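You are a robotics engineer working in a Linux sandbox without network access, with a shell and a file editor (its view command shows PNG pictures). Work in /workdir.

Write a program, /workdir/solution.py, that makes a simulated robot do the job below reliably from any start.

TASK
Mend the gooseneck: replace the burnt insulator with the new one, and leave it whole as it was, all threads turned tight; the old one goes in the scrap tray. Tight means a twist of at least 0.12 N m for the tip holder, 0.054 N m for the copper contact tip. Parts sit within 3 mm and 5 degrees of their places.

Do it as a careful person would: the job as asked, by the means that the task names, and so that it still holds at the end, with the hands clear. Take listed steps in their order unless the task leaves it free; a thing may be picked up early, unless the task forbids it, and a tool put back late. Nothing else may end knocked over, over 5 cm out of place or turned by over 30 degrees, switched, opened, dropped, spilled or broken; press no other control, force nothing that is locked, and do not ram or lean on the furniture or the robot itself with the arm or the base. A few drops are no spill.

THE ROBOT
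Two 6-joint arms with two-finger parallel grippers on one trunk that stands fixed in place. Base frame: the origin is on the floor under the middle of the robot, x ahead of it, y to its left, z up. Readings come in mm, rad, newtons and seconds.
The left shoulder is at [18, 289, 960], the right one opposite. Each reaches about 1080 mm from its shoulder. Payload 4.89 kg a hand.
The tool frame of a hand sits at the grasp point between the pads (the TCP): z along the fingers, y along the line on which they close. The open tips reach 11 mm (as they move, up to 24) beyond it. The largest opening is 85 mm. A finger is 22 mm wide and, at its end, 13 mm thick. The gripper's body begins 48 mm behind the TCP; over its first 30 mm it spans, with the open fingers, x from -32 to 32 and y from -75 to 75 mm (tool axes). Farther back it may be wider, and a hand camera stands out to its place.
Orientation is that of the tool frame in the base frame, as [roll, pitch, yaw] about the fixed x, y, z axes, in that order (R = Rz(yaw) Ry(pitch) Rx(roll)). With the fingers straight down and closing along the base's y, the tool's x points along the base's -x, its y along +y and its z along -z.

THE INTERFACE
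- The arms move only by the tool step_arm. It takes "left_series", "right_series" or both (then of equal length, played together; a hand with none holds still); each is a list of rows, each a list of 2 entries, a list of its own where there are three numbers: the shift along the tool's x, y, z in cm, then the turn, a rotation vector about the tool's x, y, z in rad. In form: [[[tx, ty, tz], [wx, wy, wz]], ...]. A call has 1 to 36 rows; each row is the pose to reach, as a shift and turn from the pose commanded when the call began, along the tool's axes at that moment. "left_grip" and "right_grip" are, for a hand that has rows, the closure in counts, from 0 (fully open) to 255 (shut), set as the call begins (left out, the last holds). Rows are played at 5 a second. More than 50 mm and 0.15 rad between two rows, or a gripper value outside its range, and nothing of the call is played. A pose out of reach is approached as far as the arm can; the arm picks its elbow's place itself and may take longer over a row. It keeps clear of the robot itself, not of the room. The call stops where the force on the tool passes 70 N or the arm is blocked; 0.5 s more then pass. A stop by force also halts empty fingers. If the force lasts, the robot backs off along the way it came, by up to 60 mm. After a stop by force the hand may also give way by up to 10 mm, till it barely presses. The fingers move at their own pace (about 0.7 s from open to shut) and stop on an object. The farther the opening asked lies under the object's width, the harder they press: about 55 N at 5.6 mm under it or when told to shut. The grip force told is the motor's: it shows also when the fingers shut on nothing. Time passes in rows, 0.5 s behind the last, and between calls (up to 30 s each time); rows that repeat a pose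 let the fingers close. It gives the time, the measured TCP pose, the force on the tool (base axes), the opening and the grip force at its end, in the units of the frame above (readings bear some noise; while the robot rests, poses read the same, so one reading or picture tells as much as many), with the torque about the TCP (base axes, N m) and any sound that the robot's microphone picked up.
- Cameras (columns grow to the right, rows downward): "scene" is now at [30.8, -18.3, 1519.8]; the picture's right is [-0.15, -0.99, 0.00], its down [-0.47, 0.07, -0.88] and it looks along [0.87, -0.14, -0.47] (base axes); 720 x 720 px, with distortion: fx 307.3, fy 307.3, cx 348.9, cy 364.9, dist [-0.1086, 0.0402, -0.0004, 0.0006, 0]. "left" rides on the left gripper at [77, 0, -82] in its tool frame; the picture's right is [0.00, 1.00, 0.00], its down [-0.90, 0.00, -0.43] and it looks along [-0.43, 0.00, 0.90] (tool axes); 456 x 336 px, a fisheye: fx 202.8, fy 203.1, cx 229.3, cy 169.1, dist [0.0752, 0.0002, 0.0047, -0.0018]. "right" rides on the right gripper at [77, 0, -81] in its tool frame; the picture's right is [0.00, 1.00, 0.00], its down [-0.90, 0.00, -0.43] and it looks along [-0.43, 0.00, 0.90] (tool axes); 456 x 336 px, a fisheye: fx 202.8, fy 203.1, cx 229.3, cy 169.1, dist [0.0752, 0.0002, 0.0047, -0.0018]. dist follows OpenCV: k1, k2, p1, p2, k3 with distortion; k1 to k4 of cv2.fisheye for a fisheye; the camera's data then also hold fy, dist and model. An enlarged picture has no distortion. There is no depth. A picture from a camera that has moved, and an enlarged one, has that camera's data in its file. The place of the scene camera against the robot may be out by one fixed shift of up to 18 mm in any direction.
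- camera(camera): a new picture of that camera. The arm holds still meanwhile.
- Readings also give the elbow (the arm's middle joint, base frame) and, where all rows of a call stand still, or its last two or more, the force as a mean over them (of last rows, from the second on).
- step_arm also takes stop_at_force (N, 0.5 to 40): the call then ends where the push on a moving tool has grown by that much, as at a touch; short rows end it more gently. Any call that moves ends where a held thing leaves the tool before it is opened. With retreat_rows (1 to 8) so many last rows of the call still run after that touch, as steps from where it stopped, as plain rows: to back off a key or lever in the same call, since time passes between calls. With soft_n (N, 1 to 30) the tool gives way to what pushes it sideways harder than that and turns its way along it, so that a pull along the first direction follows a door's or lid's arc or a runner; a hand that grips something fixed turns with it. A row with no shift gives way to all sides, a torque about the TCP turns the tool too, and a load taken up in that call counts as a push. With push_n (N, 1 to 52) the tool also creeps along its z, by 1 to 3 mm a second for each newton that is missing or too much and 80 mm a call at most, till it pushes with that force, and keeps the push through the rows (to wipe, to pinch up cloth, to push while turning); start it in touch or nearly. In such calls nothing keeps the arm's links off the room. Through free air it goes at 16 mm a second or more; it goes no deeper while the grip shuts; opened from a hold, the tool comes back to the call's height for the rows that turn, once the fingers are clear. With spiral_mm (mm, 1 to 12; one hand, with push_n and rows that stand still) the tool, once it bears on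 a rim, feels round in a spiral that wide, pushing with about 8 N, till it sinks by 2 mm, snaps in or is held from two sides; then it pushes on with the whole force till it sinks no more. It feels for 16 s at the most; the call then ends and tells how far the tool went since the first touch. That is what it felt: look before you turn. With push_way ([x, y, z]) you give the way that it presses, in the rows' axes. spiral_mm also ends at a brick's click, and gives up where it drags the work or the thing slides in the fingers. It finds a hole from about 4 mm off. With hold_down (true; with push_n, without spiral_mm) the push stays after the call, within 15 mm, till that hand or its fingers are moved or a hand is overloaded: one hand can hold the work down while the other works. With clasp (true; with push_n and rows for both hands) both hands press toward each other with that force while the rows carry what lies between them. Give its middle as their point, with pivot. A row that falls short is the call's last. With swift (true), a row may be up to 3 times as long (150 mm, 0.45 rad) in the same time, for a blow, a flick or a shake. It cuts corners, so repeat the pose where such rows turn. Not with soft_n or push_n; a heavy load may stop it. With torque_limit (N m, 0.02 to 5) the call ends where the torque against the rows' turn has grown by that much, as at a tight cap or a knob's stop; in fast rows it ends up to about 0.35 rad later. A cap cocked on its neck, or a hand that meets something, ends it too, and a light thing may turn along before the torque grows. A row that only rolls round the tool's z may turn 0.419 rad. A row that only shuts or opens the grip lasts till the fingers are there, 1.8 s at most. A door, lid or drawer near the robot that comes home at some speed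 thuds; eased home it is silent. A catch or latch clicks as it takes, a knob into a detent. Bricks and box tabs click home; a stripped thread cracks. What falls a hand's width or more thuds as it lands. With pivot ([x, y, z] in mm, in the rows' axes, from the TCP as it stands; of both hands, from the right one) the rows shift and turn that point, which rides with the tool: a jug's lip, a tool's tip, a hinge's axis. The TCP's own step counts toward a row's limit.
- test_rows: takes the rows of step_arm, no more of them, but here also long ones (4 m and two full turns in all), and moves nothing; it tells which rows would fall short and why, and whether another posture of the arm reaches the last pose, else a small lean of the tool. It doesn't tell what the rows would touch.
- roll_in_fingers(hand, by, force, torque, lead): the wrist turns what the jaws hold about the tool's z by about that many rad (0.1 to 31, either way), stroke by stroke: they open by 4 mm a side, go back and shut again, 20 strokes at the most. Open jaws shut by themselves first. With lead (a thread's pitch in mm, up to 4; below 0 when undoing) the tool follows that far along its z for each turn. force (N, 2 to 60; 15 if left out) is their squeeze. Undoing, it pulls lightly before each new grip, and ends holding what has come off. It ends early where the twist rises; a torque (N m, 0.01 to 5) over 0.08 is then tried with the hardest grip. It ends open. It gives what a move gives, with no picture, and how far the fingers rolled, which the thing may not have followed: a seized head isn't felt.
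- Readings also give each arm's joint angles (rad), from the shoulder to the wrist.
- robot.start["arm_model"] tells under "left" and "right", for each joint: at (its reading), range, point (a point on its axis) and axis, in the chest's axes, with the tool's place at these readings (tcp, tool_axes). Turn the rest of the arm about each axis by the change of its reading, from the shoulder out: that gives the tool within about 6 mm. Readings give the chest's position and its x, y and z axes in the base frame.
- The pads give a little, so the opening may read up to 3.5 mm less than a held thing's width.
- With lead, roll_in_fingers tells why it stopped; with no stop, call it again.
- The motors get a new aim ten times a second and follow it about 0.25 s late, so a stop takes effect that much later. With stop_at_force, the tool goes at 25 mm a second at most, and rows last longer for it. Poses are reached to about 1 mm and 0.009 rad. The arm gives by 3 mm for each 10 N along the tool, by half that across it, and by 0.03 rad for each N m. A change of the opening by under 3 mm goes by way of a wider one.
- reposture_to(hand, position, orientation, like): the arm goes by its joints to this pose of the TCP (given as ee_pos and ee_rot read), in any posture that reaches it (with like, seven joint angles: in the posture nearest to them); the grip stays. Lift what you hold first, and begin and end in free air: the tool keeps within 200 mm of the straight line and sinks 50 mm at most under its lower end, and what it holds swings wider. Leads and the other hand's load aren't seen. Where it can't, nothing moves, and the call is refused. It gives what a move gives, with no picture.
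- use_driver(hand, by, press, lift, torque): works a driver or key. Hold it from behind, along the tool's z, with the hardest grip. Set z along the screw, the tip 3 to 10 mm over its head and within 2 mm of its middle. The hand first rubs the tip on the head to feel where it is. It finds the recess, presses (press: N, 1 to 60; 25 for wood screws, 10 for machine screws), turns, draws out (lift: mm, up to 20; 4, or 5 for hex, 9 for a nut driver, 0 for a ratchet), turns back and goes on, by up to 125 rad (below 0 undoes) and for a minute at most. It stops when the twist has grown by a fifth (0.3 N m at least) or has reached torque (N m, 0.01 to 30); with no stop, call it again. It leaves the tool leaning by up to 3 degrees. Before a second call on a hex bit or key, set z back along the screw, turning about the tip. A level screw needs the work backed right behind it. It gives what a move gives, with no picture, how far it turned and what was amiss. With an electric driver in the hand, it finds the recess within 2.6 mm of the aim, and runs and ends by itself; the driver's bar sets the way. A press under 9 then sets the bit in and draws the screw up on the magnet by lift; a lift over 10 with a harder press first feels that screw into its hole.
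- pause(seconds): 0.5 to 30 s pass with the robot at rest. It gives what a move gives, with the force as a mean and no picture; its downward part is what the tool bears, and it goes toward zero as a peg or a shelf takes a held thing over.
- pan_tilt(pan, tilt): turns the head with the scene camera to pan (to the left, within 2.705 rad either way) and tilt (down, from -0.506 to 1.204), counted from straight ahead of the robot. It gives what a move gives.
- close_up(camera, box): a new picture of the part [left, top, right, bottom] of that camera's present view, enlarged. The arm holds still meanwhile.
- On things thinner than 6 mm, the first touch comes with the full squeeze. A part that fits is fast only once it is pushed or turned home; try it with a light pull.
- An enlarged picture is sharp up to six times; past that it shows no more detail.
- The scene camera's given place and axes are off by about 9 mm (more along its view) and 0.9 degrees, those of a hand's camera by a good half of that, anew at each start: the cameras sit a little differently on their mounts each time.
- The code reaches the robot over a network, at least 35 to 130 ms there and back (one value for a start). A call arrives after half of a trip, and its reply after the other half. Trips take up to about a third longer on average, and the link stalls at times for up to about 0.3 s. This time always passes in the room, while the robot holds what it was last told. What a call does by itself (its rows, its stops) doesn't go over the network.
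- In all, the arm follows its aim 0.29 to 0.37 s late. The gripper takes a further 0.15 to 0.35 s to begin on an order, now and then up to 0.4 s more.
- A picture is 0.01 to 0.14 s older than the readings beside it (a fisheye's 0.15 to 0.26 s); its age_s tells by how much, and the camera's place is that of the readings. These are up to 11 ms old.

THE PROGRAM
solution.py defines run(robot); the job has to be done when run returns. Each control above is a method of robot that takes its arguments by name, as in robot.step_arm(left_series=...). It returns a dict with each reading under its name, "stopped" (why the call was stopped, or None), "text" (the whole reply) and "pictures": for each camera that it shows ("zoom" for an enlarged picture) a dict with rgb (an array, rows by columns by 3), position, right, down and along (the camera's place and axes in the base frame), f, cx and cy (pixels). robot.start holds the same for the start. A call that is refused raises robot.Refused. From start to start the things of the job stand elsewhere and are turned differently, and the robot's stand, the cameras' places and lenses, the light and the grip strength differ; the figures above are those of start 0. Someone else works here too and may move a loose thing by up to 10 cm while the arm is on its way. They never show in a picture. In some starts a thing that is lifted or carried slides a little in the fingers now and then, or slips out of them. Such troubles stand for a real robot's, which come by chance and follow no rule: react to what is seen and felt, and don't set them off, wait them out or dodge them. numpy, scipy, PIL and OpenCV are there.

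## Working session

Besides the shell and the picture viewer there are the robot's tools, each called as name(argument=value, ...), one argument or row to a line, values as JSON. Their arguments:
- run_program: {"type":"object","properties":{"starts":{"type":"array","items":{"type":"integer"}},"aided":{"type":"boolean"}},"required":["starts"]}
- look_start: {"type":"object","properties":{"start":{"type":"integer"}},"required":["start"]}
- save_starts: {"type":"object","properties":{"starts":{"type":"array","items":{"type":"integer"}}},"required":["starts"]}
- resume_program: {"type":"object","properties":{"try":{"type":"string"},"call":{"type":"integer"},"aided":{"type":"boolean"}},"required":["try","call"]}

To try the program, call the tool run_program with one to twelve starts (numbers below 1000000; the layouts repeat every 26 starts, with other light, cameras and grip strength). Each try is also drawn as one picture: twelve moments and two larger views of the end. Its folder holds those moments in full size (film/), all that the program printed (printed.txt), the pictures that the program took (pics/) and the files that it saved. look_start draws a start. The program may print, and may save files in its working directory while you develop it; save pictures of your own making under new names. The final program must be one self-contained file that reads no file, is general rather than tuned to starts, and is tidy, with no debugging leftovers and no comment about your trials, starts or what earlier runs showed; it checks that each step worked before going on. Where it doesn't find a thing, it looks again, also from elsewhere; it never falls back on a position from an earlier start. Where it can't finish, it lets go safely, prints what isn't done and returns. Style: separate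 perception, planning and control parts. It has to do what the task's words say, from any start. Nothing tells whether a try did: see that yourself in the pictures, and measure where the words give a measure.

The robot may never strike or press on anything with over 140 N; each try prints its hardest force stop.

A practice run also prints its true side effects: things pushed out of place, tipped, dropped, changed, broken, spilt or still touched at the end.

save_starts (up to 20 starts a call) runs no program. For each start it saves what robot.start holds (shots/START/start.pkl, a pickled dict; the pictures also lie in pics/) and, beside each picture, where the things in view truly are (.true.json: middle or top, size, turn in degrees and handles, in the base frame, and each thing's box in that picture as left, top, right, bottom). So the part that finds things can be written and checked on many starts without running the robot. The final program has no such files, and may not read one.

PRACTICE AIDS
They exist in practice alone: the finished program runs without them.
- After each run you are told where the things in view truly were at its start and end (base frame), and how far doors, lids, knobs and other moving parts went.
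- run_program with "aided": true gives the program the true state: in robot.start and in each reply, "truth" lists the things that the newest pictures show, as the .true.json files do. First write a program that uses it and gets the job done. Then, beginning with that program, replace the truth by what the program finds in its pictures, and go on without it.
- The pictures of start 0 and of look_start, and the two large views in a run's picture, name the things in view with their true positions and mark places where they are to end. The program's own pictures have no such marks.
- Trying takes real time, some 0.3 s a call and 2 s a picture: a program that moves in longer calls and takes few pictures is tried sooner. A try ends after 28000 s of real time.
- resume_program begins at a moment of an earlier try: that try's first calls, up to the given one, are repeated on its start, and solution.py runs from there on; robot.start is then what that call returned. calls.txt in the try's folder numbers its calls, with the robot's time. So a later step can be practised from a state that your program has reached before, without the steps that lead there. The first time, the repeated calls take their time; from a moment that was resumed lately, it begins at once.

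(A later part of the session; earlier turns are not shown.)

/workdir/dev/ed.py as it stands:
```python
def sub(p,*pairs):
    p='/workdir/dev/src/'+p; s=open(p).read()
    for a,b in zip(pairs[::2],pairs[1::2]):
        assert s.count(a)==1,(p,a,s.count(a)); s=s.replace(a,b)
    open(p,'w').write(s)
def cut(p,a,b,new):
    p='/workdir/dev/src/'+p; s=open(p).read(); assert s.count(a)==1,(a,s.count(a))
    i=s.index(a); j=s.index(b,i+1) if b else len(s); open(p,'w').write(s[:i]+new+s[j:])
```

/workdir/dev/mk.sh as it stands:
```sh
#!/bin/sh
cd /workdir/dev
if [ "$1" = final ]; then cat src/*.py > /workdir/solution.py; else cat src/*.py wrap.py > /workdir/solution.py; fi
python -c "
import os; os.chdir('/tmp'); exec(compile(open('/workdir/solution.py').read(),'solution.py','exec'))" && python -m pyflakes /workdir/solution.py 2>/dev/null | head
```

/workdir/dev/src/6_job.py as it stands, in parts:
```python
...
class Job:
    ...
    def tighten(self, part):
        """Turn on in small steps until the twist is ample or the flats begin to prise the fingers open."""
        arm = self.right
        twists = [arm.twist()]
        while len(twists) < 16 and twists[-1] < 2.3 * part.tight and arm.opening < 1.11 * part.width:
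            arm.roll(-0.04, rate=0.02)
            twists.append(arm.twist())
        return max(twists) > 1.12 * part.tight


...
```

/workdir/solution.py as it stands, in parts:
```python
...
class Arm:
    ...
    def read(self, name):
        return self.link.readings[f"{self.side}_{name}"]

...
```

View /tmp/m.png

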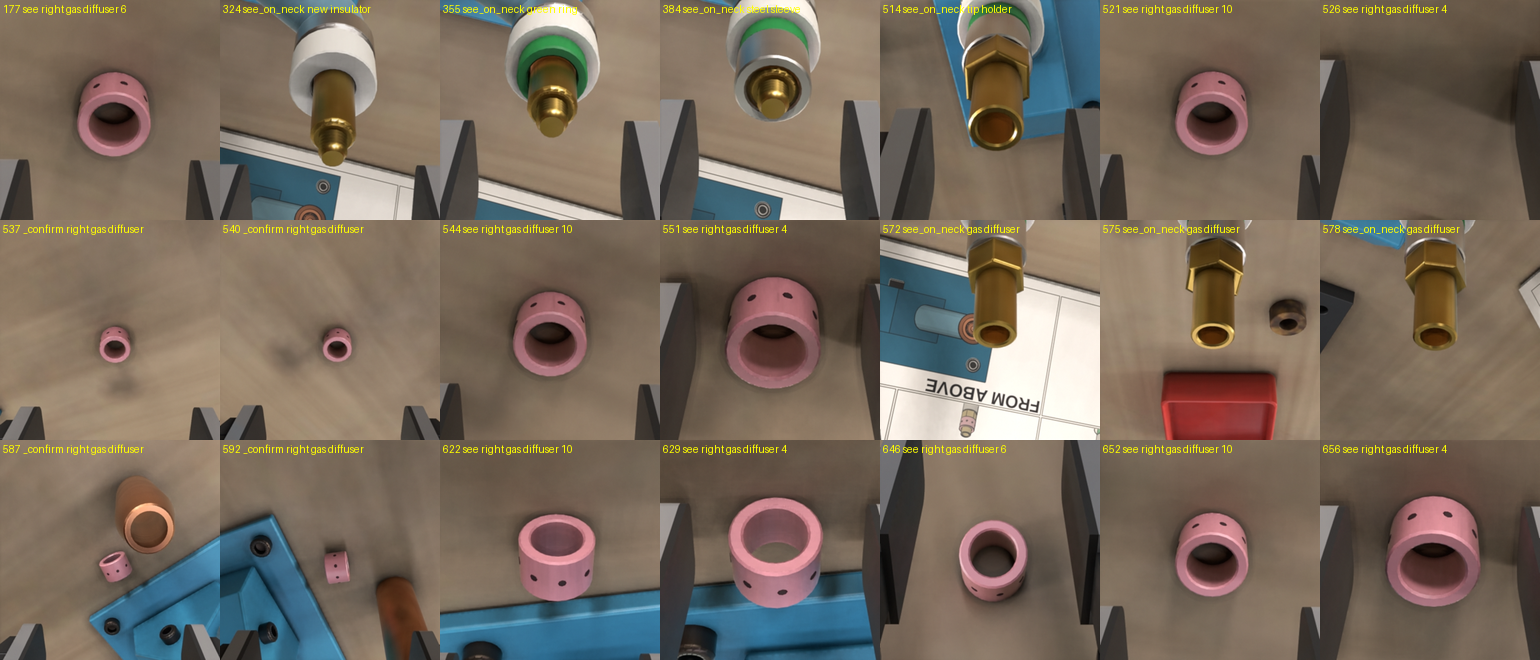

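```bash
cd /workdir/dev; python - <<'E'
from ed import *
sub('6_job.py','''        return max(twists) > 1.12 * part.tight
''','''        print(f"The {part.name} took a twist of {max(twists):.2f} N m; it needs {part.tight} N m.")
        return max(twists) > 1.12 * part.tight
''')
E
./mk.sh final; awk 'length>120{print FILENAME": "FNR}' src/*.py; python - <<'E'
import re,collections
s=open('/workdir/solution.py').read()
names=re.findall(r'(?:def|class) (\w+)',s)+re.findall(r'^ *([A-Z_]{3,})\b *[=,]',s,re.M)
c=collections.Counter(re.findall(r'\w+',s)); print([n for n in set(names) if c[n]<2]); print(s.count('\n'))
E
head -5 /workdir/runs/022_start55/calls.txt | cut -c1-200
```

```text
['__matmul__']
1897
1 2.7 s step_arm
2 4.8 s step_arm
3 5.9 s pause
4 6.0 s camera
5 8.3 s step_arm
```

run_program(
  starts=[100,101,102,103,104,105,106,107,108,109,110,111],
)

```text
start 100: the program ran to its end; ended at 1215 s after 715 calls; force stops 0; side effects: none; picture: runs/023_start100/film.png
truly, at the start (base frame, mm): new insulator middle [705.0, -148.0, 747.0], turned 79.0 degrees; long nozzle middle [840.0, -40.0, 916.0], turned -90.0 degrees; burnt insulator middle [840.0, -40.0, 865.0], turned -90.0 degrees; neck scrap top [840.0, 310.0, 744.0], turned -90.0 degrees
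truly, at the end (base frame, mm): new insulator middle [840.0, -41.0, 865.0], turned 79.0 degrees; long nozzle middle [841.0, -40.0, 916.0], turned -91.0 degrees; burnt insulator middle [841.0, 315.0, 751.0], turned -65.0 degrees; neck scrap top [840.0, 310.0, 744.0], turned -90.0 degrees
While trying to fit the new insulator: it is not where it was.
The tip holder took a twist of 0.30 N m; it needs 0.12 N m.
The contact tip took a twist of 0.19 N m; it needs 0.054 N m.
Done: the neck is whole and tight, and the burnt insulator is in the scrap tray.

start 101: the program ran to its end; ended at 1255 s after 722 calls; force stops 0; side effects: none; picture: runs/023_start101/film.png
truly, at the start (base frame, mm): new insulator middle [801.0, -371.0, 747.0], turned -87.0 degrees; long nozzle middle [840.0, -90.0, 916.0], turned -90.0 degrees; burnt insulator middle [840.0, -90.0, 865.0], turned -90.0 degrees; neck scrap top [840.0, 260.0, 744.0], turned -90.0 degrees
truly, at the end (base frame, mm): new insulator middle [840.0, -90.0, 865.0], turned -69.0 degrees; long nozzle middle [841.0, -90.0, 916.0], turned -94.0 degrees; burnt insulator middle [841.0, 259.0, 751.0], turned -65.0 degrees; neck scrap top [840.0, 260.0, 744.0], turned -90.0 degrees
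The tip holder took a twist of 0.26 N m; it needs 0.12 N m.
The contact tip took a twist of 0.16 N m; it needs 0.054 N m.
Done: the neck is whole and tight, and the burnt insulator is in the scrap tray.

start 102: the program ran to its end; ended at 1303 s after 734 calls; force stops 0; side effects: none; picture: runs/023_start102/film.png
truly, at the start (base frame, mm): new insulator middle [718.0, -296.0, 747.0], turned 7.0 degrees; long nozzle middle [790.0, -40.0, 916.0], turned -90.0 degrees; burnt insulator middle [790.0, -40.0, 865.0], turned -90.0 degrees; neck scrap top [790.0, 310.0, 744.0], turned -90.0 degrees
truly, at the end (base frame, mm): new insulator middle [790.0, -40.0, 865.0], turned 23.0 degrees; long nozzle middle [790.0, -40.0, 916.0], turned -90.0 degrees; burnt insulator middle [790.0, 307.0, 751.0], turned -66.0 degrees; neck scrap top [790.0, 310.0, 744.0], turned -90.0 degrees
While trying to fit the green ring: it is not where it was.
The tip holder took a twist of 0.28 N m; it needs 0.12 N m.
The contact tip took a twist of 0.19 N m; it needs 0.054 N m.
Done: the neck is whole and tight, and the burnt insulator is in the scrap tray.

start 103: the program ran to its end; ended at 1379 s after 763 calls; force stops 0; side effects: none; picture: runs/023_start103/film.png
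truly, at the start (base frame, mm): new insulator middle [661.0, -292.0, 747.0], turned -135.0 degrees; long nozzle middle [790.0, -140.0, 916.0], turned -90.0 degrees; burnt insulator middle [790.0, -140.0, 865.0], turned -90.0 degrees; neck scrap top [790.0, 210.0, 744.0], turned -90.0 degrees
truly, at the end (base frame, mm): new insulator middle [790.0, -140.0, 865.0], turned -126.0 degrees; long nozzle middle [791.0, -140.0, 916.0], turned -94.0 degrees; burnt insulator middle [792.0, 211.0, 751.0], turned -68.0 degrees; neck scrap top [790.0, 210.0, 744.0], turned -90.0 degrees
While trying to take off the green ring: it slipped out of the fingers.
The tip holder took a twist of 0.29 N m; it needs 0.12 N m.
While trying to fit the gas diffuser: it slipped out of the fingers.
The contact tip took a twist of 0.22 N m; it needs 0.054 N m.
Done: the neck is whole and tight, and the burnt insulator is in the scrap tray.

start 104: the program ran to its end; ended at 1246 s after 703 calls; force stops 0; side effects: none; picture: runs/023_start104/film.png
truly, at the start (base frame, mm): new insulator middle [793.0, -211.0, 747.0], turned -23.0 degrees; long nozzle middle [890.0, -140.0, 916.0], turned -90.0 degrees; burnt insulator middle [890.0, -140.0, 865.0], turned -90.0 degrees; neck scrap top [890.0, 210.0, 744.0], turned -90.0 degrees
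truly, at the end (base frame, mm): new insulator middle [890.0, -140.0, 865.0], turned -22.0 degrees; long nozzle middle [890.0, -140.0, 916.0], turned -98.0 degrees; burnt insulator middle [889.0, 206.0, 751.0], turned -66.0 degrees; neck scrap top [890.0, 210.0, 744.0], turned -90.0 degrees
The tip holder took a twist of 0.29 N m; it needs 0.12 N m.
The contact tip took a twist of 0.23 N m; it needs 0.054 N m.
Done: the neck is whole and tight, and the burnt insulator is in the scrap tray.

start 105: the program ran to its end; ended at 1210 s after 699 calls; force stops 0; side effects: none; picture: runs/023_start105/film.png
truly, at the start (base frame, mm): new insulator middle [840.0, -123.0, 747.0], turned 68.0 degrees; long nozzle middle [790.0, -190.0, 916.0], turned -90.0 degrees; burnt insulator middle [790.0, -190.0, 865.0], turned -90.0 degrees; neck scrap top [790.0, 160.0, 744.0], turned -90.0 degrees
truly, at the end (base frame, mm): new insulator middle [790.0, -190.0, 865.0], turned 166.0 degrees; long nozzle middle [790.0, -190.0, 916.0], turned -95.0 degrees; burnt insulator middle [787.0, 160.0, 751.0], turned -62.0 degrees; neck scrap top [790.0, 160.0, 744.0], turned -90.0 degrees
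The tip holder took a twist of 0.31 N m; it needs 0.12 N m.
The contact tip took a twist of 0.20 N m; it needs 0.054 N m.
Done: the neck is whole and tight, and the burnt insulator is in the scrap tray.

start 106: the program ran to its end; ended at 1288 s after 690 calls; force stops 0; side effects: none; picture: runs/023_start106/film.png
truly, at the start (base frame, mm): new insulator middle [759.0, -380.0, 747.0], turned -120.0 degrees; long nozzle middle [790.0, -40.0, 916.0], turned -90.0 degrees; burnt insulator middle [790.0, -40.0, 865.0], turned -90.0 degrees; neck scrap top [790.0, 310.0, 744.0], turned -90.0 degrees
truly, at the end (base frame, mm): new insulator middle [790.0, -41.0, 865.0], turned -95.0 degrees; long nozzle middle [790.0, -40.0, 916.0], turned -89.0 degrees; burnt insulator middle [790.0, 309.0, 751.0], turned -66.0 degrees; neck scrap top [790.0, 310.0, 744.0], turned -90.0 degrees
The tip holder took a twist of 0.29 N m; it needs 0.12 N m.
The contact tip took a twist of 0.14 N m; it needs 0.054 N m.
Done: the neck is whole and tight, and the burnt insulator is in the scrap tray.

start 107: the program ran to its end; ended at 1172 s after 679 calls; force stops 0; side effects: none; picture: runs/023_start107/film.png
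truly, at the start (base frame, mm): new insulator middle [775.0, -255.0, 747.0], turned -144.0 degrees; long nozzle middle [890.0, -140.0, 916.0], turned -90.0 degrees; burnt insulator middle [890.0, -140.0, 865.0], turned -90.0 degrees; neck scrap top [890.0, 210.0, 744.0], turned -90.0 degrees
truly, at the end (base frame, mm): new insulator middle [890.0, -140.0, 865.0], turned -139.0 degrees; long nozzle middle [890.0, -140.0, 916.0], turned -90.0 degrees; burnt insulator middle [888.0, 207.0, 751.0], turned -64.0 degrees; neck scrap top [890.0, 210.0, 744.0], turned -90.0 degrees
The tip holder took a twist of 0.29 N m; it needs 0.12 N m.
The contact tip took a twist of 0.21 N m; it needs 0.054 N m.
Done: the neck is whole and tight, and the burnt insulator is in the scrap tray.

start 108: the program ran to its end; ended at 1274 s after 677 calls; force stops 0; side effects: none; picture: runs/023_start108/film.png
truly, at the start (base frame, mm): new insulator middle [792.0, -41.0, 747.0], turned -138.0 degrees; long nozzle middle [790.0, -90.0, 916.0], turned -90.0 degrees; burnt insulator middle [790.0, -90.0, 865.0], turned -90.0 degrees; neck scrap top [790.0, 260.0, 744.0], turned -90.0 degrees
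truly, at the end (base frame, mm): new insulator middle [790.0, -90.0, 865.0], turned -54.0 degrees; long nozzle middle [790.0, -90.0, 916.0], turned -91.0 degrees; burnt insulator middle [788.0, 258.0, 751.0], turned -65.0 degrees; neck scrap top [790.0, 260.0, 744.0], turned -90.0 degrees
The tip holder took a twist of 0.29 N m; it needs 0.12 N m.
The contact tip took a twist of 0.22 N m; it needs 0.054 N m.
Done: the neck is whole and tight, and the burnt insulator is in the scrap tray.

start 109: the program ran to its end; ended at 1255 s after 677 calls; force stops 0; side effects: none; picture: runs/023_start109/film.png
truly, at the start (base frame, mm): new insulator middle [823.0, -459.0, 747.0], turned 156.0 degrees; long nozzle middle [840.0, -140.0, 916.0], turned -90.0 degrees; burnt insulator middle [840.0, -140.0, 865.0], turned -90.0 degrees; neck scrap top [840.0, 210.0, 744.0], turned -90.0 degrees
truly, at the end (base frame, mm): new insulator middle [840.0, -140.0, 865.0], turned 177.0 degrees; long nozzle middle [840.0, -140.0, 916.0], turned -92.0 degrees; burnt insulator middle [840.0, 207.0, 751.0], turned -64.0 degrees; neck scrap top [840.0, 210.0, 744.0], turned -90.0 degrees
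While trying to take off the contact tip: it is not where it was.
The tip holder took a twist of 0.30 N m; it needs 0.12 N m.
The contact tip took a twist of 0.14 N m; it needs 0.054 N m.
Done: the neck is whole and tight, and the burnt insulator is in the scrap tray.

start 110: the program ran to its end; ended at 1241 s after 723 calls; force stops 0; side effects: none; picture: runs/023_start110/film.png
truly, at the start (base frame, mm): new insulator middle [791.0, -217.0, 747.0], turned 117.0 degrees; long nozzle middle [890.0, -190.0, 916.0], turned -90.0 degrees; burnt insulator middle [890.0, -190.0, 865.0], turned -90.0 degrees; neck scrap top [890.0, 160.0, 744.0], turned -90.0 degrees
truly, at the end (base frame, mm): new insulator middle [890.0, -190.0, 865.0], turned 114.0 degrees; long nozzle middle [891.0, -190.0, 916.0], turned -99.0 degrees; burnt insulator middle [891.0, 160.0, 751.0], turned -63.0 degrees; neck scrap top [890.0, 160.0, 744.0], turned -90.0 degrees
While trying to take off the contact tip: it is not where it was.
The tip holder took a twist of 0.29 N m; it needs 0.12 N m.
The contact tip took a twist of 0.14 N m; it needs 0.054 N m.
Done: the neck is whole and tight, and the burnt insulator is in the scrap tray.

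start 111: the program ran to its end; ended at 1222 s after 708 calls; force stops 0; side effects: none; picture: runs/023_start111/film.png
truly, at the start (base frame, mm): new insulator middle [735.0, -316.0, 747.0], turned 139.0 degrees; long nozzle middle [840.0, -140.0, 916.0], turned -90.0 degrees; burnt insulator middle [840.0, -140.0, 865.0], turned -90.0 degrees; neck scrap top [840.0, 210.0, 744.0], turned -90.0 degrees
truly, at the end (base frame, mm): new insulator middle [840.0, -140.0, 865.0], turned 150.0 degrees; long nozzle middle [841.0, -140.0, 916.0], turned -91.0 degrees; burnt insulator middle [839.0, 206.0, 751.0], turned -69.0 degrees; neck scrap top [840.0, 210.0, 744.0], turned -90.0 degrees
The tip holder took a twist of 0.27 N m; it needs 0.12 N m.
The contact tip took a twist of 0.21 N m; it needs 0.054 N m.
Done: the neck is whole and tight, and the burnt insulator is in the scrap tray.
```

```bash
cd /workdir; ls -la solution.py; wc -l solution.py; md5sum solution.py; ls runs | tail -15; ls runs/023_start103 runs/023_start109; cat dev/mk.sh
```

```text
-rw-r--r-- 1 agent agent 90907 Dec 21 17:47 solution.py
1897 solution.py
d9f12aa09fc829026136760104384948  solution.py
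022_start56
022_start57
022_start58
023_start100
023_start101
023_start102
023_start103
023_start104
023_start105
023_start106
023_start107
023_start108
023_start109
023_start110
023_start111
runs/023_start103:
calls.txt
film
film.png
pics
printed.txt
solution.py

runs/023_start109:
calls.txt
film
film.png
pics
printed.txt
solution.py
#!/bin/sh
cd /workdir/dev
if [ "$1" = final ]; then cat src/*.py > /workdir/solution.py; else cat src/*.py wrap.py > /workdir/solution.py; fi
python -c "
import os; os.chdir('/tmp'); exec(compile(open('/workdir/solution.py').read(),'solution.py','exec'))" && python -m pyflakes /workdir/solution.py 2>/dev/null | head
```

View /workdir/runs/023_start103/film.png

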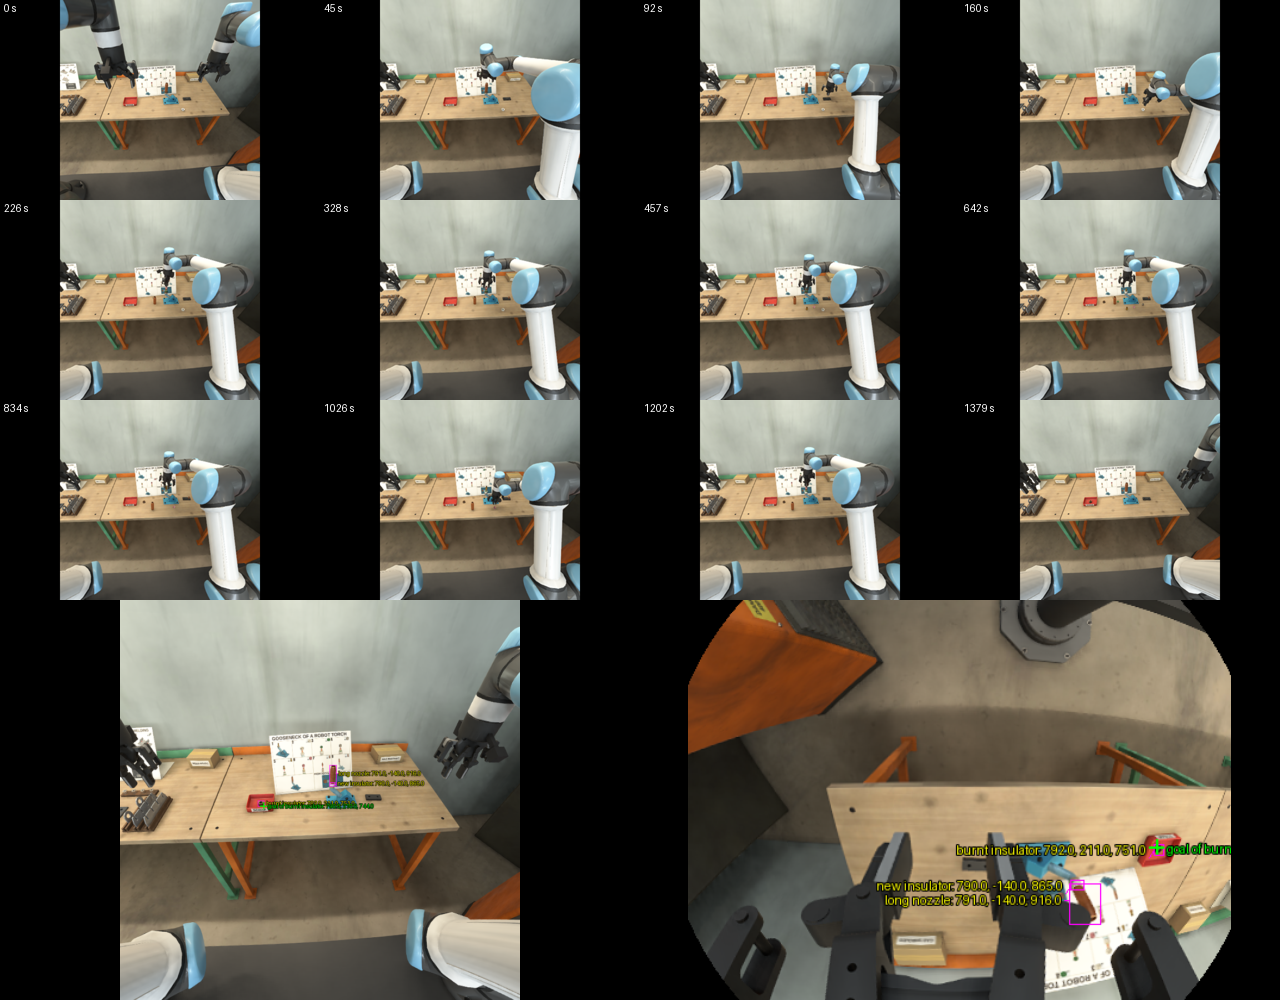

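```bash
cd /workdir; for s in 100 102 103 109 110; do echo "== $s"; cat runs/023_start$s/printed.txt | cut -c1-200; done; cmp solution.py runs/023_start103/solution.py && echo same
```

```text
== 100
While trying to fit the new insulator: it is not where it was.
The tip holder took a twist of 0.30 N m; it needs 0.12 N m.
The contact tip took a twist of 0.19 N m; it needs 0.054 N m.
Done: the neck is whole and tight, and the burnt insulator is in the scrap tray.
== 102
While trying to fit the green ring: it is not where it was.
The tip holder took a twist of 0.28 N m; it needs 0.12 N m.
The contact tip took a twist of 0.19 N m; it needs 0.054 N m.
Done: the neck is whole and tight, and the burnt insulator is in the scrap tray.
== 103
While trying to take off the green ring: it slipped out of the fingers.
The tip holder took a twist of 0.29 N m; it needs 0.12 N m.
While trying to fit the gas diffuser: it slipped out of the fingers.
The contact tip took a twist of 0.22 N m; it needs 0.054 N m.
Done: the neck is whole and tight, and the burnt insulator is in the scrap tray.
== 109
While trying to take off the contact tip: it is not where it was.
The tip holder took a twist of 0.30 N m; it needs 0.12 N m.
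The contact tip took a twist of 0.14 N m; it needs 0.054 N m.
Done: the neck is whole and tight, and the burnt insulator is in the scrap tray.
== 110
While trying to take off the contact tip: it is not where it was.
The tip holder took a twist of 0.29 N m; it needs 0.12 N m.
The contact tip took a twist of 0.14 N m; it needs 0.054 N m.
Done: the neck is whole and tight, and the burnt insulator is in the scrap tray.
same
```

```bash
cd /workdir; grep -n "not where it was" -B25 -A8 dev/src/6_job.py | head -220
```

```text
(no output)
```

```bash
cd /workdir; wc -l runs/023_start109/calls.txt; head -c 1200 runs/023_start109/calls.txt; echo; ls runs/023_start109/pics | wc -l;  ls runs/023_start109/pics | head -100 | tr '\n' ' '
```

```text
677 runs/023_start109/calls.txt
1 2.8 s step_arm
2 4.9 s step_arm
3 6.1 s pause
4 6.2 s camera
5 8.6 s step_arm
6 9.8 s pause
7 9.9 s camera
8 10.1 s close_up
9 29.1 s step_arm
10 30.3 s pause
11 30.5 s close_up
12 30.6 s camera
13 34.2 s step_arm
14 35.4 s pause
15 35.5 s close_up
16 35.7 s camera
17 37.9 s step_arm
18 40.7 s step_arm
19 42.4 s step_arm
20 43.6 s pause
21 43.7 s close_up
22 43.9 s camera
23 45.8 s step_arm
24 50.7 s step_arm
25 51.9 s pause
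26 52.0 s close_up
27 52.2 s camera
28 55.6 s step_arm
29 56.7 s pause
30 56.9 s close_up
31 57.0 s camera
32 59.1 s step_arm
33 61.8 s step_arm
34 63.0 s pause
35 63.1 s close_up
36 63.3 s camera
37 78.1 s step_arm
38 79.3 s pause
39 79.4 s close_up
40 83.2 s step_arm
41 84.9 s step_arm
42 86.3 s step_arm
43 88.8 s step_arm
44 90.4 s step_arm
45 97.1 s step_arm
46 101.5 s step_arm
47 102.7 s pause
48 102.8 s close_up
49 103.0 s camera
50 105.4 s step_arm
51 106.5 s pause
52 106.7 s close_up
53 106.8 s camera
54 110.8 s step_arm
55 112.0 s pause
56 112.1 s close_up
57 112.2 s camera
58 127.1 s step_arm
59 128.2 s pause
60 128.4 s close_up
61 134.5 s step_arm
62 136.4 s step_arm
63 140.0 s step_arm
64 141.2 s pause
65 141.3 s close_up
66 146.0 s step_arm
67 14
206
000_left.json 000_left.png 000_right.json 000_right.png 000_scene.json 000_scene.png 005_right.json 005_right.png 008_right.json 008_right.png 009_zoom.json 009_zoom.png 013_zoom.json 013_zoom.png 014_right.json 014_right.png 018_zoom.json 018_zoom.png 019_right.json 019_right.png 025_zoom.json 025_zoom.png 026_right.json 026_right.png 032_zoom.json 032_zoom.png 033_right.json 033_right.png 036_zoom.json 036_zoom.png 037_right.json 037_right.png 043_zoom.json 043_zoom.png 044_right.json 044_right.png 048_zoom.json 048_zoom.png 061_zoom.json 061_zoom.png 062_left.json 062_left.png 065_zoom.json 065_zoom.png 066_left.json 066_left.png 070_zoom.json 070_zoom.png 071_left.json 071_left.png 075_zoom.json 075_zoom.png 081_zoom.json 081_zoom.png 086_zoom.json 086_zoom.png 090_zoom.json 090_zoom.png 101_zoom.json 101_zoom.png 107_zoom.json 107_zoom.png 115_zoom.json 115_zoom.png 155_zoom.json 155_zoom.png 160_zoom.json 160_zoom.png 164_zoom.json 164_zoom.png 167_zoom.json 167_zoom.png 176_zoom.json 176_zoom.png 183_zoom.json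 183_zoom.png 188_zoom.json 188_zoom.png 191_zoom.json 191_zoom.png 200_zoom.json 200_zoom.png 205_zoom.json 205_zoom.png 212_zoom.json 212_zoom.png 246_zoom.json 246_zoom.png 252_zoom.json 252_zoom.png 260_zoom.json 260_zoom.png 270_zoom.json 270_zoom.png 275_zoom.json 275_zoom.png 282_zoom.json 282_zoom.png 292_zoom.json 292_zoom.png 
```

```bash
cd /workdir; cat dev/src/6_job.py | sed -n 1,330p
```

```text
# ----------------------------------------------------------------------------
# The job
# ----------------------------------------------------------------------------

class Job:
    """The steps of the repair.  Each starts from wherever its part is known to be."""

    ATTEMPTS = 7

    def __init__(self, robot):
        self.link, self.room = Link(robot), Room()
        self.right, self.left = Arm(self.link, "right", self.room), Arm(self.link, "left", self.room)
        self.scout = Scout(self.room, self.right, self.left)

    def run(self):
        steps = [("look over the bench", self.look_round, NEW)]
        steps += [(f"take off the {part.name}", self.strip, part) for part in (*OVER_INSULATOR[::-1], BURNT)]
        steps += [(f"fit the {part.name}", self.fit, part) for part in (NEW, *OVER_INSULATOR)]
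        steps += [(f"scrap the {BURNT.name}", self.scrap, BURNT)]
        try:
            while steps:
                self.persist(*steps[0])
                steps.pop(0)
            print("Done: the neck is whole and tight, and the burnt insulator is in the scrap tray.")
        except Lost as reason:
            print(f"Stopped: {reason}. Not done: {'; '.join(title for title, _, _ in steps)}.")
        finally:
            self.withdraw()

    def persist(self, title, step, part):
        """Do a step; after trouble, free the hands, find the part and do it again."""
        for attempt in range(self.ATTEMPTS):
            try:
                if attempt and step != self.look_round:
                    self.free_hands()
                    self.scout.search(part)
                return step(part)
            except Trouble as trouble:
                print(f"While trying to {title}: {trouble}.")
        raise Lost(f"could not {title}")

    def free_hands(self, let_go=False):
        """Leave any load in a safe place and lift the hands clear."""
        room = self.room
        self.link.call("pause", seconds=1)
        for arm in (self.right, self.left):
            if arm.aim.gap(arm.rest)[0] < 20:
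                continue
            if arm.load:
                part = arm.load.part
                room.places[part] = arm.carried
                if let_go or room.on_neck(part) or not arm.holding:
                    arm.release()
            elif arm.holding or arm.opening < 30:
                arm.set_fingers(arm.opening + 14)
            self.lift_clear(arm)
            if arm.load:
                self.park(arm)

    def lift_clear(self, arm):
        """Raise the hand out of whatever it is close to, as far as it reaches."""
        cloud = self.room.obstacles(arm.load and arm.load.part)
        lowest = arm.aim.no_lower_than(self.room.neck.origin[2] + HOVER + FINGERTIP)
        lifts = [lowest.shifted(UP * rise) for rise in range(0, 120, 5)]
        arm.move(max(lifts, key=lambda lift: min(12, arm.planner.clearance(lift, arm.opening, cloud, arm.load))), 10)

    def withdraw(self):
        """Put down whatever is still held and take the hands away from the bench."""
        for last_try in (False, False, True) if self.room.neck else ():
            try:
                self.free_hands(let_go=last_try)
                for arm in (self.right, self.left):
                    arm.travel(arm.rest)
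                return
            except (Trouble, Lost) as reason:
                print(f"While withdrawing the hands: {reason}.")

    # The steps

    def look_round(self, part):
        self.scout.survey()
        self.scout.search(part)

    def strip(self, part):
        if not self.room.on_neck(part):
            return
        self.take_on_neck(part)
        if part.tight:
            self.unscrew(part)
        self.draw_out(self.right, self.room.mouth(part)[2])
        self.park(self.right)

    def fit(self, part):
        room, arm, mouth = self.room, self.right, self.room.mouth(part)
        if not room.on_neck(part):
            self.bring_over(arm, mouth, self.fetch(arm, part, arm.planner.fitting_yaw))
        elif part.tight or room.rise(part, room.places[part]) > 0:
            self.take_on_neck(part)
        if arm.load:
            if not self.slide_down(arm, mouth[2], part.mouth - part.seat - part.entry):
                raise Trouble("it does not slide down")
            if part.tight:
                self.screw_home(part)
            elif part.entry:
                self.snap_home(part)
            room.places[part] = room.seat(part)
            arm.release()
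            arm.move(arm.aim.no_lower_than(arm.planner.neck_grasp(part).hover.position[2]), 12)
        if not self.scout.see_on_neck(part, from_here=True) or room.rise(part, room.places[part]) > 0:
            raise Trouble("it is not seen on its seat")

    def scrap(self, part):
        if self.room.in_tray(part):
            return
        arm = self.tray_arm()
        self.fetch(arm, part, lambda load: self.tray_yaw(arm, load))
        self.scout.find_fixture(arm, TRAY)
        yaw = self.tray_yaw(arm, arm.load)
        if yaw is None:
            raise Trouble("the hand does not fit into the tray")
        self.set_down(arm, self.room.grounded(self.room.fixtures[TRAY].origin), yaw)
        if not self.room.in_tray(part):
            raise Trouble("it is not in the tray")

    # Taking and putting down

    def tray_arm(self):
        """The arm that has the shorter way to the tray."""
        tray = self.room.fixtures[TRAY].origin
        return min((self.right, self.left), key=lambda arm: apart(tray, arm.planner.shoulder))

    def tray_yaw(self, arm, load):
        floor = self.room.grounded(self.room.fixtures[TRAY].origin)
        return next(arm.planner.setting_yaws(load, floor, 0), None)

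    def take_on_neck(self, part):
        arm = self.scout.use(self.right)
        grasp = arm.planner.neck_grasp(part)
        arm.travel(grasp.hover, grasp.opening)
        arm.descend(grasp.stance)
        arm.take_hold(grasp.load)

    def draw_out(self, arm, height):
        """Pull the load straight up until it is seen to be clear of that height."""
        for _ in range(3):
            arm.move(arm.aim.shifted(UP * (height + 10 - arm.carried.origin[2])), 5, soft_n=2.5)
            arm.check_hold()
            if arm.carried.origin[2] > height + 5:
                return
        raise Trouble("it does not come off")

    def fetch(self, arm, part, plan):
        """Get the part into the arm's hand, held so that `plan` has a yaw for it, and return that yaw.

        A part that lies, or stands awkwardly or too far off, is first stood on a free spot.
        """
        for _ in range(5):
            picker = self.make_room(part, arm)
            self.pick_up(self.scout.use(picker), part)
            yaw = plan(arm.load) if picker is arm else None
            if yaw is not None:
                return yaw
            self.park(picker)
        raise Trouble("no good hold on it is found")

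    def picker(self, part, first_choice, makeshift):
        """An arm that can take the part, or None."""
        arms = sorted((self.right, self.left), key=lambda arm: arm is not first_choice)
        return next((arm for arm in arms if arm.planner.grasp(part, makeshift)), None)

    def make_room(self, part, first_choice):
        """Move away the loose parts that hem this one in, until an arm can take it; gives that arm."""
        for makeshift in (False, True):
            picker = self.picker(part, first_choice, makeshift)
            for neighbour in self.room.neighbours(part):
                if not picker and self.picker(neighbour, self.right, makeshift):
                    self.persist(f"move the {neighbour.name} aside", self.move_aside, neighbour)
                    picker = self.picker(part, first_choice, makeshift)
            if picker:
                return picker
        raise Trouble("the fingers cannot get at it")

    def move_aside(self, part):
        arm = self.picker(part, self.right, makeshift=False) or self.picker(part, self.right, makeshift=True)
        if arm:
            self.pick_up(self.scout.use(arm), part)
            self.park(arm)

    def pick_up(self, arm, part):
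        """Take a resting part, looking at it from above and again just before the fingers close."""
        for looks in itertools.count():
            grasp = arm.planner.grasp(part)
            if grasp is None:
                raise Trouble("the fingers cannot get at it")
            distance, angle = arm.aim.gap(grasp.hover)
            arm.travel(grasp.hover, grasp.opening)
            if looks > 2 or looks and distance < 6 and angle < 0.3:
                break
            self.scout.see(arm, part, 10)
        arm.planner.failures.append(grasp.stance)
        arm.descend(grasp.stance)
        planned = self.room.places[part].to_world(part.shape.middle)
        error = self.scout.see(arm, part, 4).to_world(part.shape.middle) - planned
        arm.settle(grasp.stance.shifted(error * (1, 1, 0)))
        arm.take_hold(grasp.load)
        arm.move(grasp.hover.shifted(error), 8)
        arm.planner.failures.clear()
        arm.check_hold()

    def park(self, arm):
        """Stand the load on the bench, or in the block if it cannot stand alone."""
        load = arm.load
        if load.part is TIP and not load.turns_left and self.stand_in_block(arm):
            return
        taker = self.tray_arm() if load.part is BURNT else self.right
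        self.set_down(arm, *arm.planner.parking(arm.load, taker.planner))

    def set_down(self, arm, spot, yaw):
        part = arm.load.part
        arm.travel(arm.load.resting(spot, yaw).shifted(UP * HOVER))
        arm.check_hold()
        stance = arm.load.resting(spot, yaw)
        arm.travel(stance.no_lower_than(arm.aim.position[2]))
        if not arm.touch_down(stance, 4 + stance.pose.to_world(FINGERTIP * UP)[2] - spot[2]):
            raise Trouble("the ground was not felt under it")
        self.leave(arm, self.room.dropped(part, arm.carried))

    def leave(self, arm, pose):
        """Let go of a load that has been put down in that pose, and see that it stays."""
        part = arm.load.part
        self.room.places[part] = pose
        arm.release(14)
        arm.move(arm.aim.shifted(UP * lift_over(part)), 10)
        self.scout.see(arm, part, 6)

    def stand_in_block(self, arm):
        """Put the contact tip into a hole of the block; False if that cannot be done."""
        block = self.scout.find_fixture(arm, BLOCK)
        for hole in BLOCK_HOLES:
            mouth = block.to_world((*hole, BLOCK.height))
            yaw = next(arm.planner.setting_yaws(arm.load, mouth - TIP_SHANK * UP, -1.5), None)
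            if yaw is not None:
                self.bring_over(arm, mouth, yaw)
                if self.slide_down(arm, mouth[2], TIP_SHANK):
                    self.leave(arm, Pose(mouth - TIP_SHANK * UP))
                    return True
                break
        return False

    # Fitting

    def bring_over(self, arm, mouth, yaw):
        """Bring the load's foot just over a mouth, checking the hold on the way."""
        aside = 45 * unit((arm.planner.shoulder - mouth) * (1, 1, 0)) + UP * max(
            12, self.room.neck.origin[2] + HOVER - mouth[2])
        arm.travel(arm.load.standing(mouth + aside, yaw))
        arm.check_hold()
        arm.travel(arm.load.standing(mouth + 10 * UP, yaw))
        arm.check_hold()
        arm.move(arm.load.standing(mouth + 10 * UP, yaw))
        arm.descend(arm.load.standing(mouth + 4 * UP, yaw))

    def slide_down(self, arm, height, depth):
        """Press the load down until its foot is that deep under a height; False if it jams and is drawn out."""
        stalls = 0
        while stalls < 2:
            before = arm.carried.origin[2]
            arm.press(3 if arm.load.part.tight else 5)
            if arm.carried.origin[2] < height - depth + 2.2:
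                return True
            stalls += arm.carried.origin[2] > before - 1
        self.draw_out(arm, height)
        return False

    def snap_home(self, part):
        """Push a tight fitting part straight on to its seat, and leave it upright."""
        arm = self.right
        seated = arm.load.standing(self.room.seat(part).origin, arm.aim.yaw)
        for _ in range(3):
            arm.settle(seated.no_lower_than(arm.aim.position[2]))
            arm.move(seated.shifted(-UP * 7), 2, stop_at_force=25)
            arm.move(replace(seated, position=np.append(seated.position[:2], arm.tool.origin[2])))
            if self.room.rise(part, arm.carried) < 2:
                break
            arm.press(5)
        arm.settle(arm.aim)

    def stroke(self, way, rise, **options):
        """Turn a threaded part as far as the wrist goes; gives its new rise and whether a twist stopped it."""
        arm, yaw = self.right, self.right.aim.yaw
        angle = way * arm.planner.roll_left(arm.aim, way)
        lead = 0.0 if "push_n" in options else max(angle * PITCH / math.tau, -rise)
        stopped = abs(angle) > 0.05 and arm.roll(angle, lead, **options)
        return max(0.0, rise + (arm.aim.yaw - yaw) * PITCH / math.tau), stopped

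    def grip_anew(self, part, way, rise):
        """Let go of a threaded part, turn back by whole flats and take hold of it again."""
        arm = self.right
        self.room.places[part] = self.room.seat(part, rise)
        arm.release(10)
        arm.roll(-way * FLAT * (arm.planner.roll_left(arm.aim, -way) // FLAT))
        stance, load = gripping(part, self.room.places[part], arm.aim.yaw, 0.0)
        arm.settle(stance)
        arm.take_hold(load)

    def unscrew(self, part):
        rise = self.room.rise(part, self.room.places[part])
        for _ in range(9):
            rise, _ = self.stroke(1, min(rise, part.entry))
            if rise > part.entry - 1.2 and self.right.comes_free():
                return
            self.grip_anew(part, 1, min(rise, part.entry))
        raise Trouble("it does not come off its thread")

    def screw_home(self, part):
        arm, turning = self.right, {"rate": 0.17, "torque_limit": 0.06 + part.tight / 2}
        rise = min(part.entry, self.room.rise(part, arm.carried))
        rise, snug = self.stroke(-1, rise, push_n=3, **turning)
        if rise > 2.5 and arm.comes_free():
            self.draw_out(arm, self.room.mouth(part)[2])
            raise Trouble("its thread has not caught")
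        for _ in range(9):
            if not snug or arm.planner.roll_left(arm.aim, -1) < 0.5:
                self.grip_anew(part, -1, rise)
            if snug and self.tighten(part):
                return
            rise, snug = self.stroke(-1, rise, **turning)
        raise Trouble("it does not turn tight")

    def tighten(self, part):
```

```bash
cd /workdir; cat dev/src/6_job.py | sed -n 330,700p; wc -l dev/src/*
```

```text
    def tighten(self, part):
        """Turn on in small steps until the twist is ample or the flats begin to prise the fingers open."""
        arm = self.right
        twists = [arm.twist()]
        while len(twists) < 16 and twists[-1] < 2.3 * part.tight and arm.opening < 1.11 * part.width:
            arm.roll(-0.04, rate=0.02)
            twists.append(arm.twist())
        print(f"The {part.name} took a twist of {max(twists):.2f} N m; it needs {part.tight} N m.")
        return max(twists) > 1.12 * part.tight


def run(robot):
    Job(robot).run()
  262 dev/src/1_geometry.py
  104 dev/src/2_things.py
  422 dev/src/3_perception.py
  405 dev/src/4_planning.py
  362 dev/src/5_control.py
  342 dev/src/6_job.py
 1897 total
```

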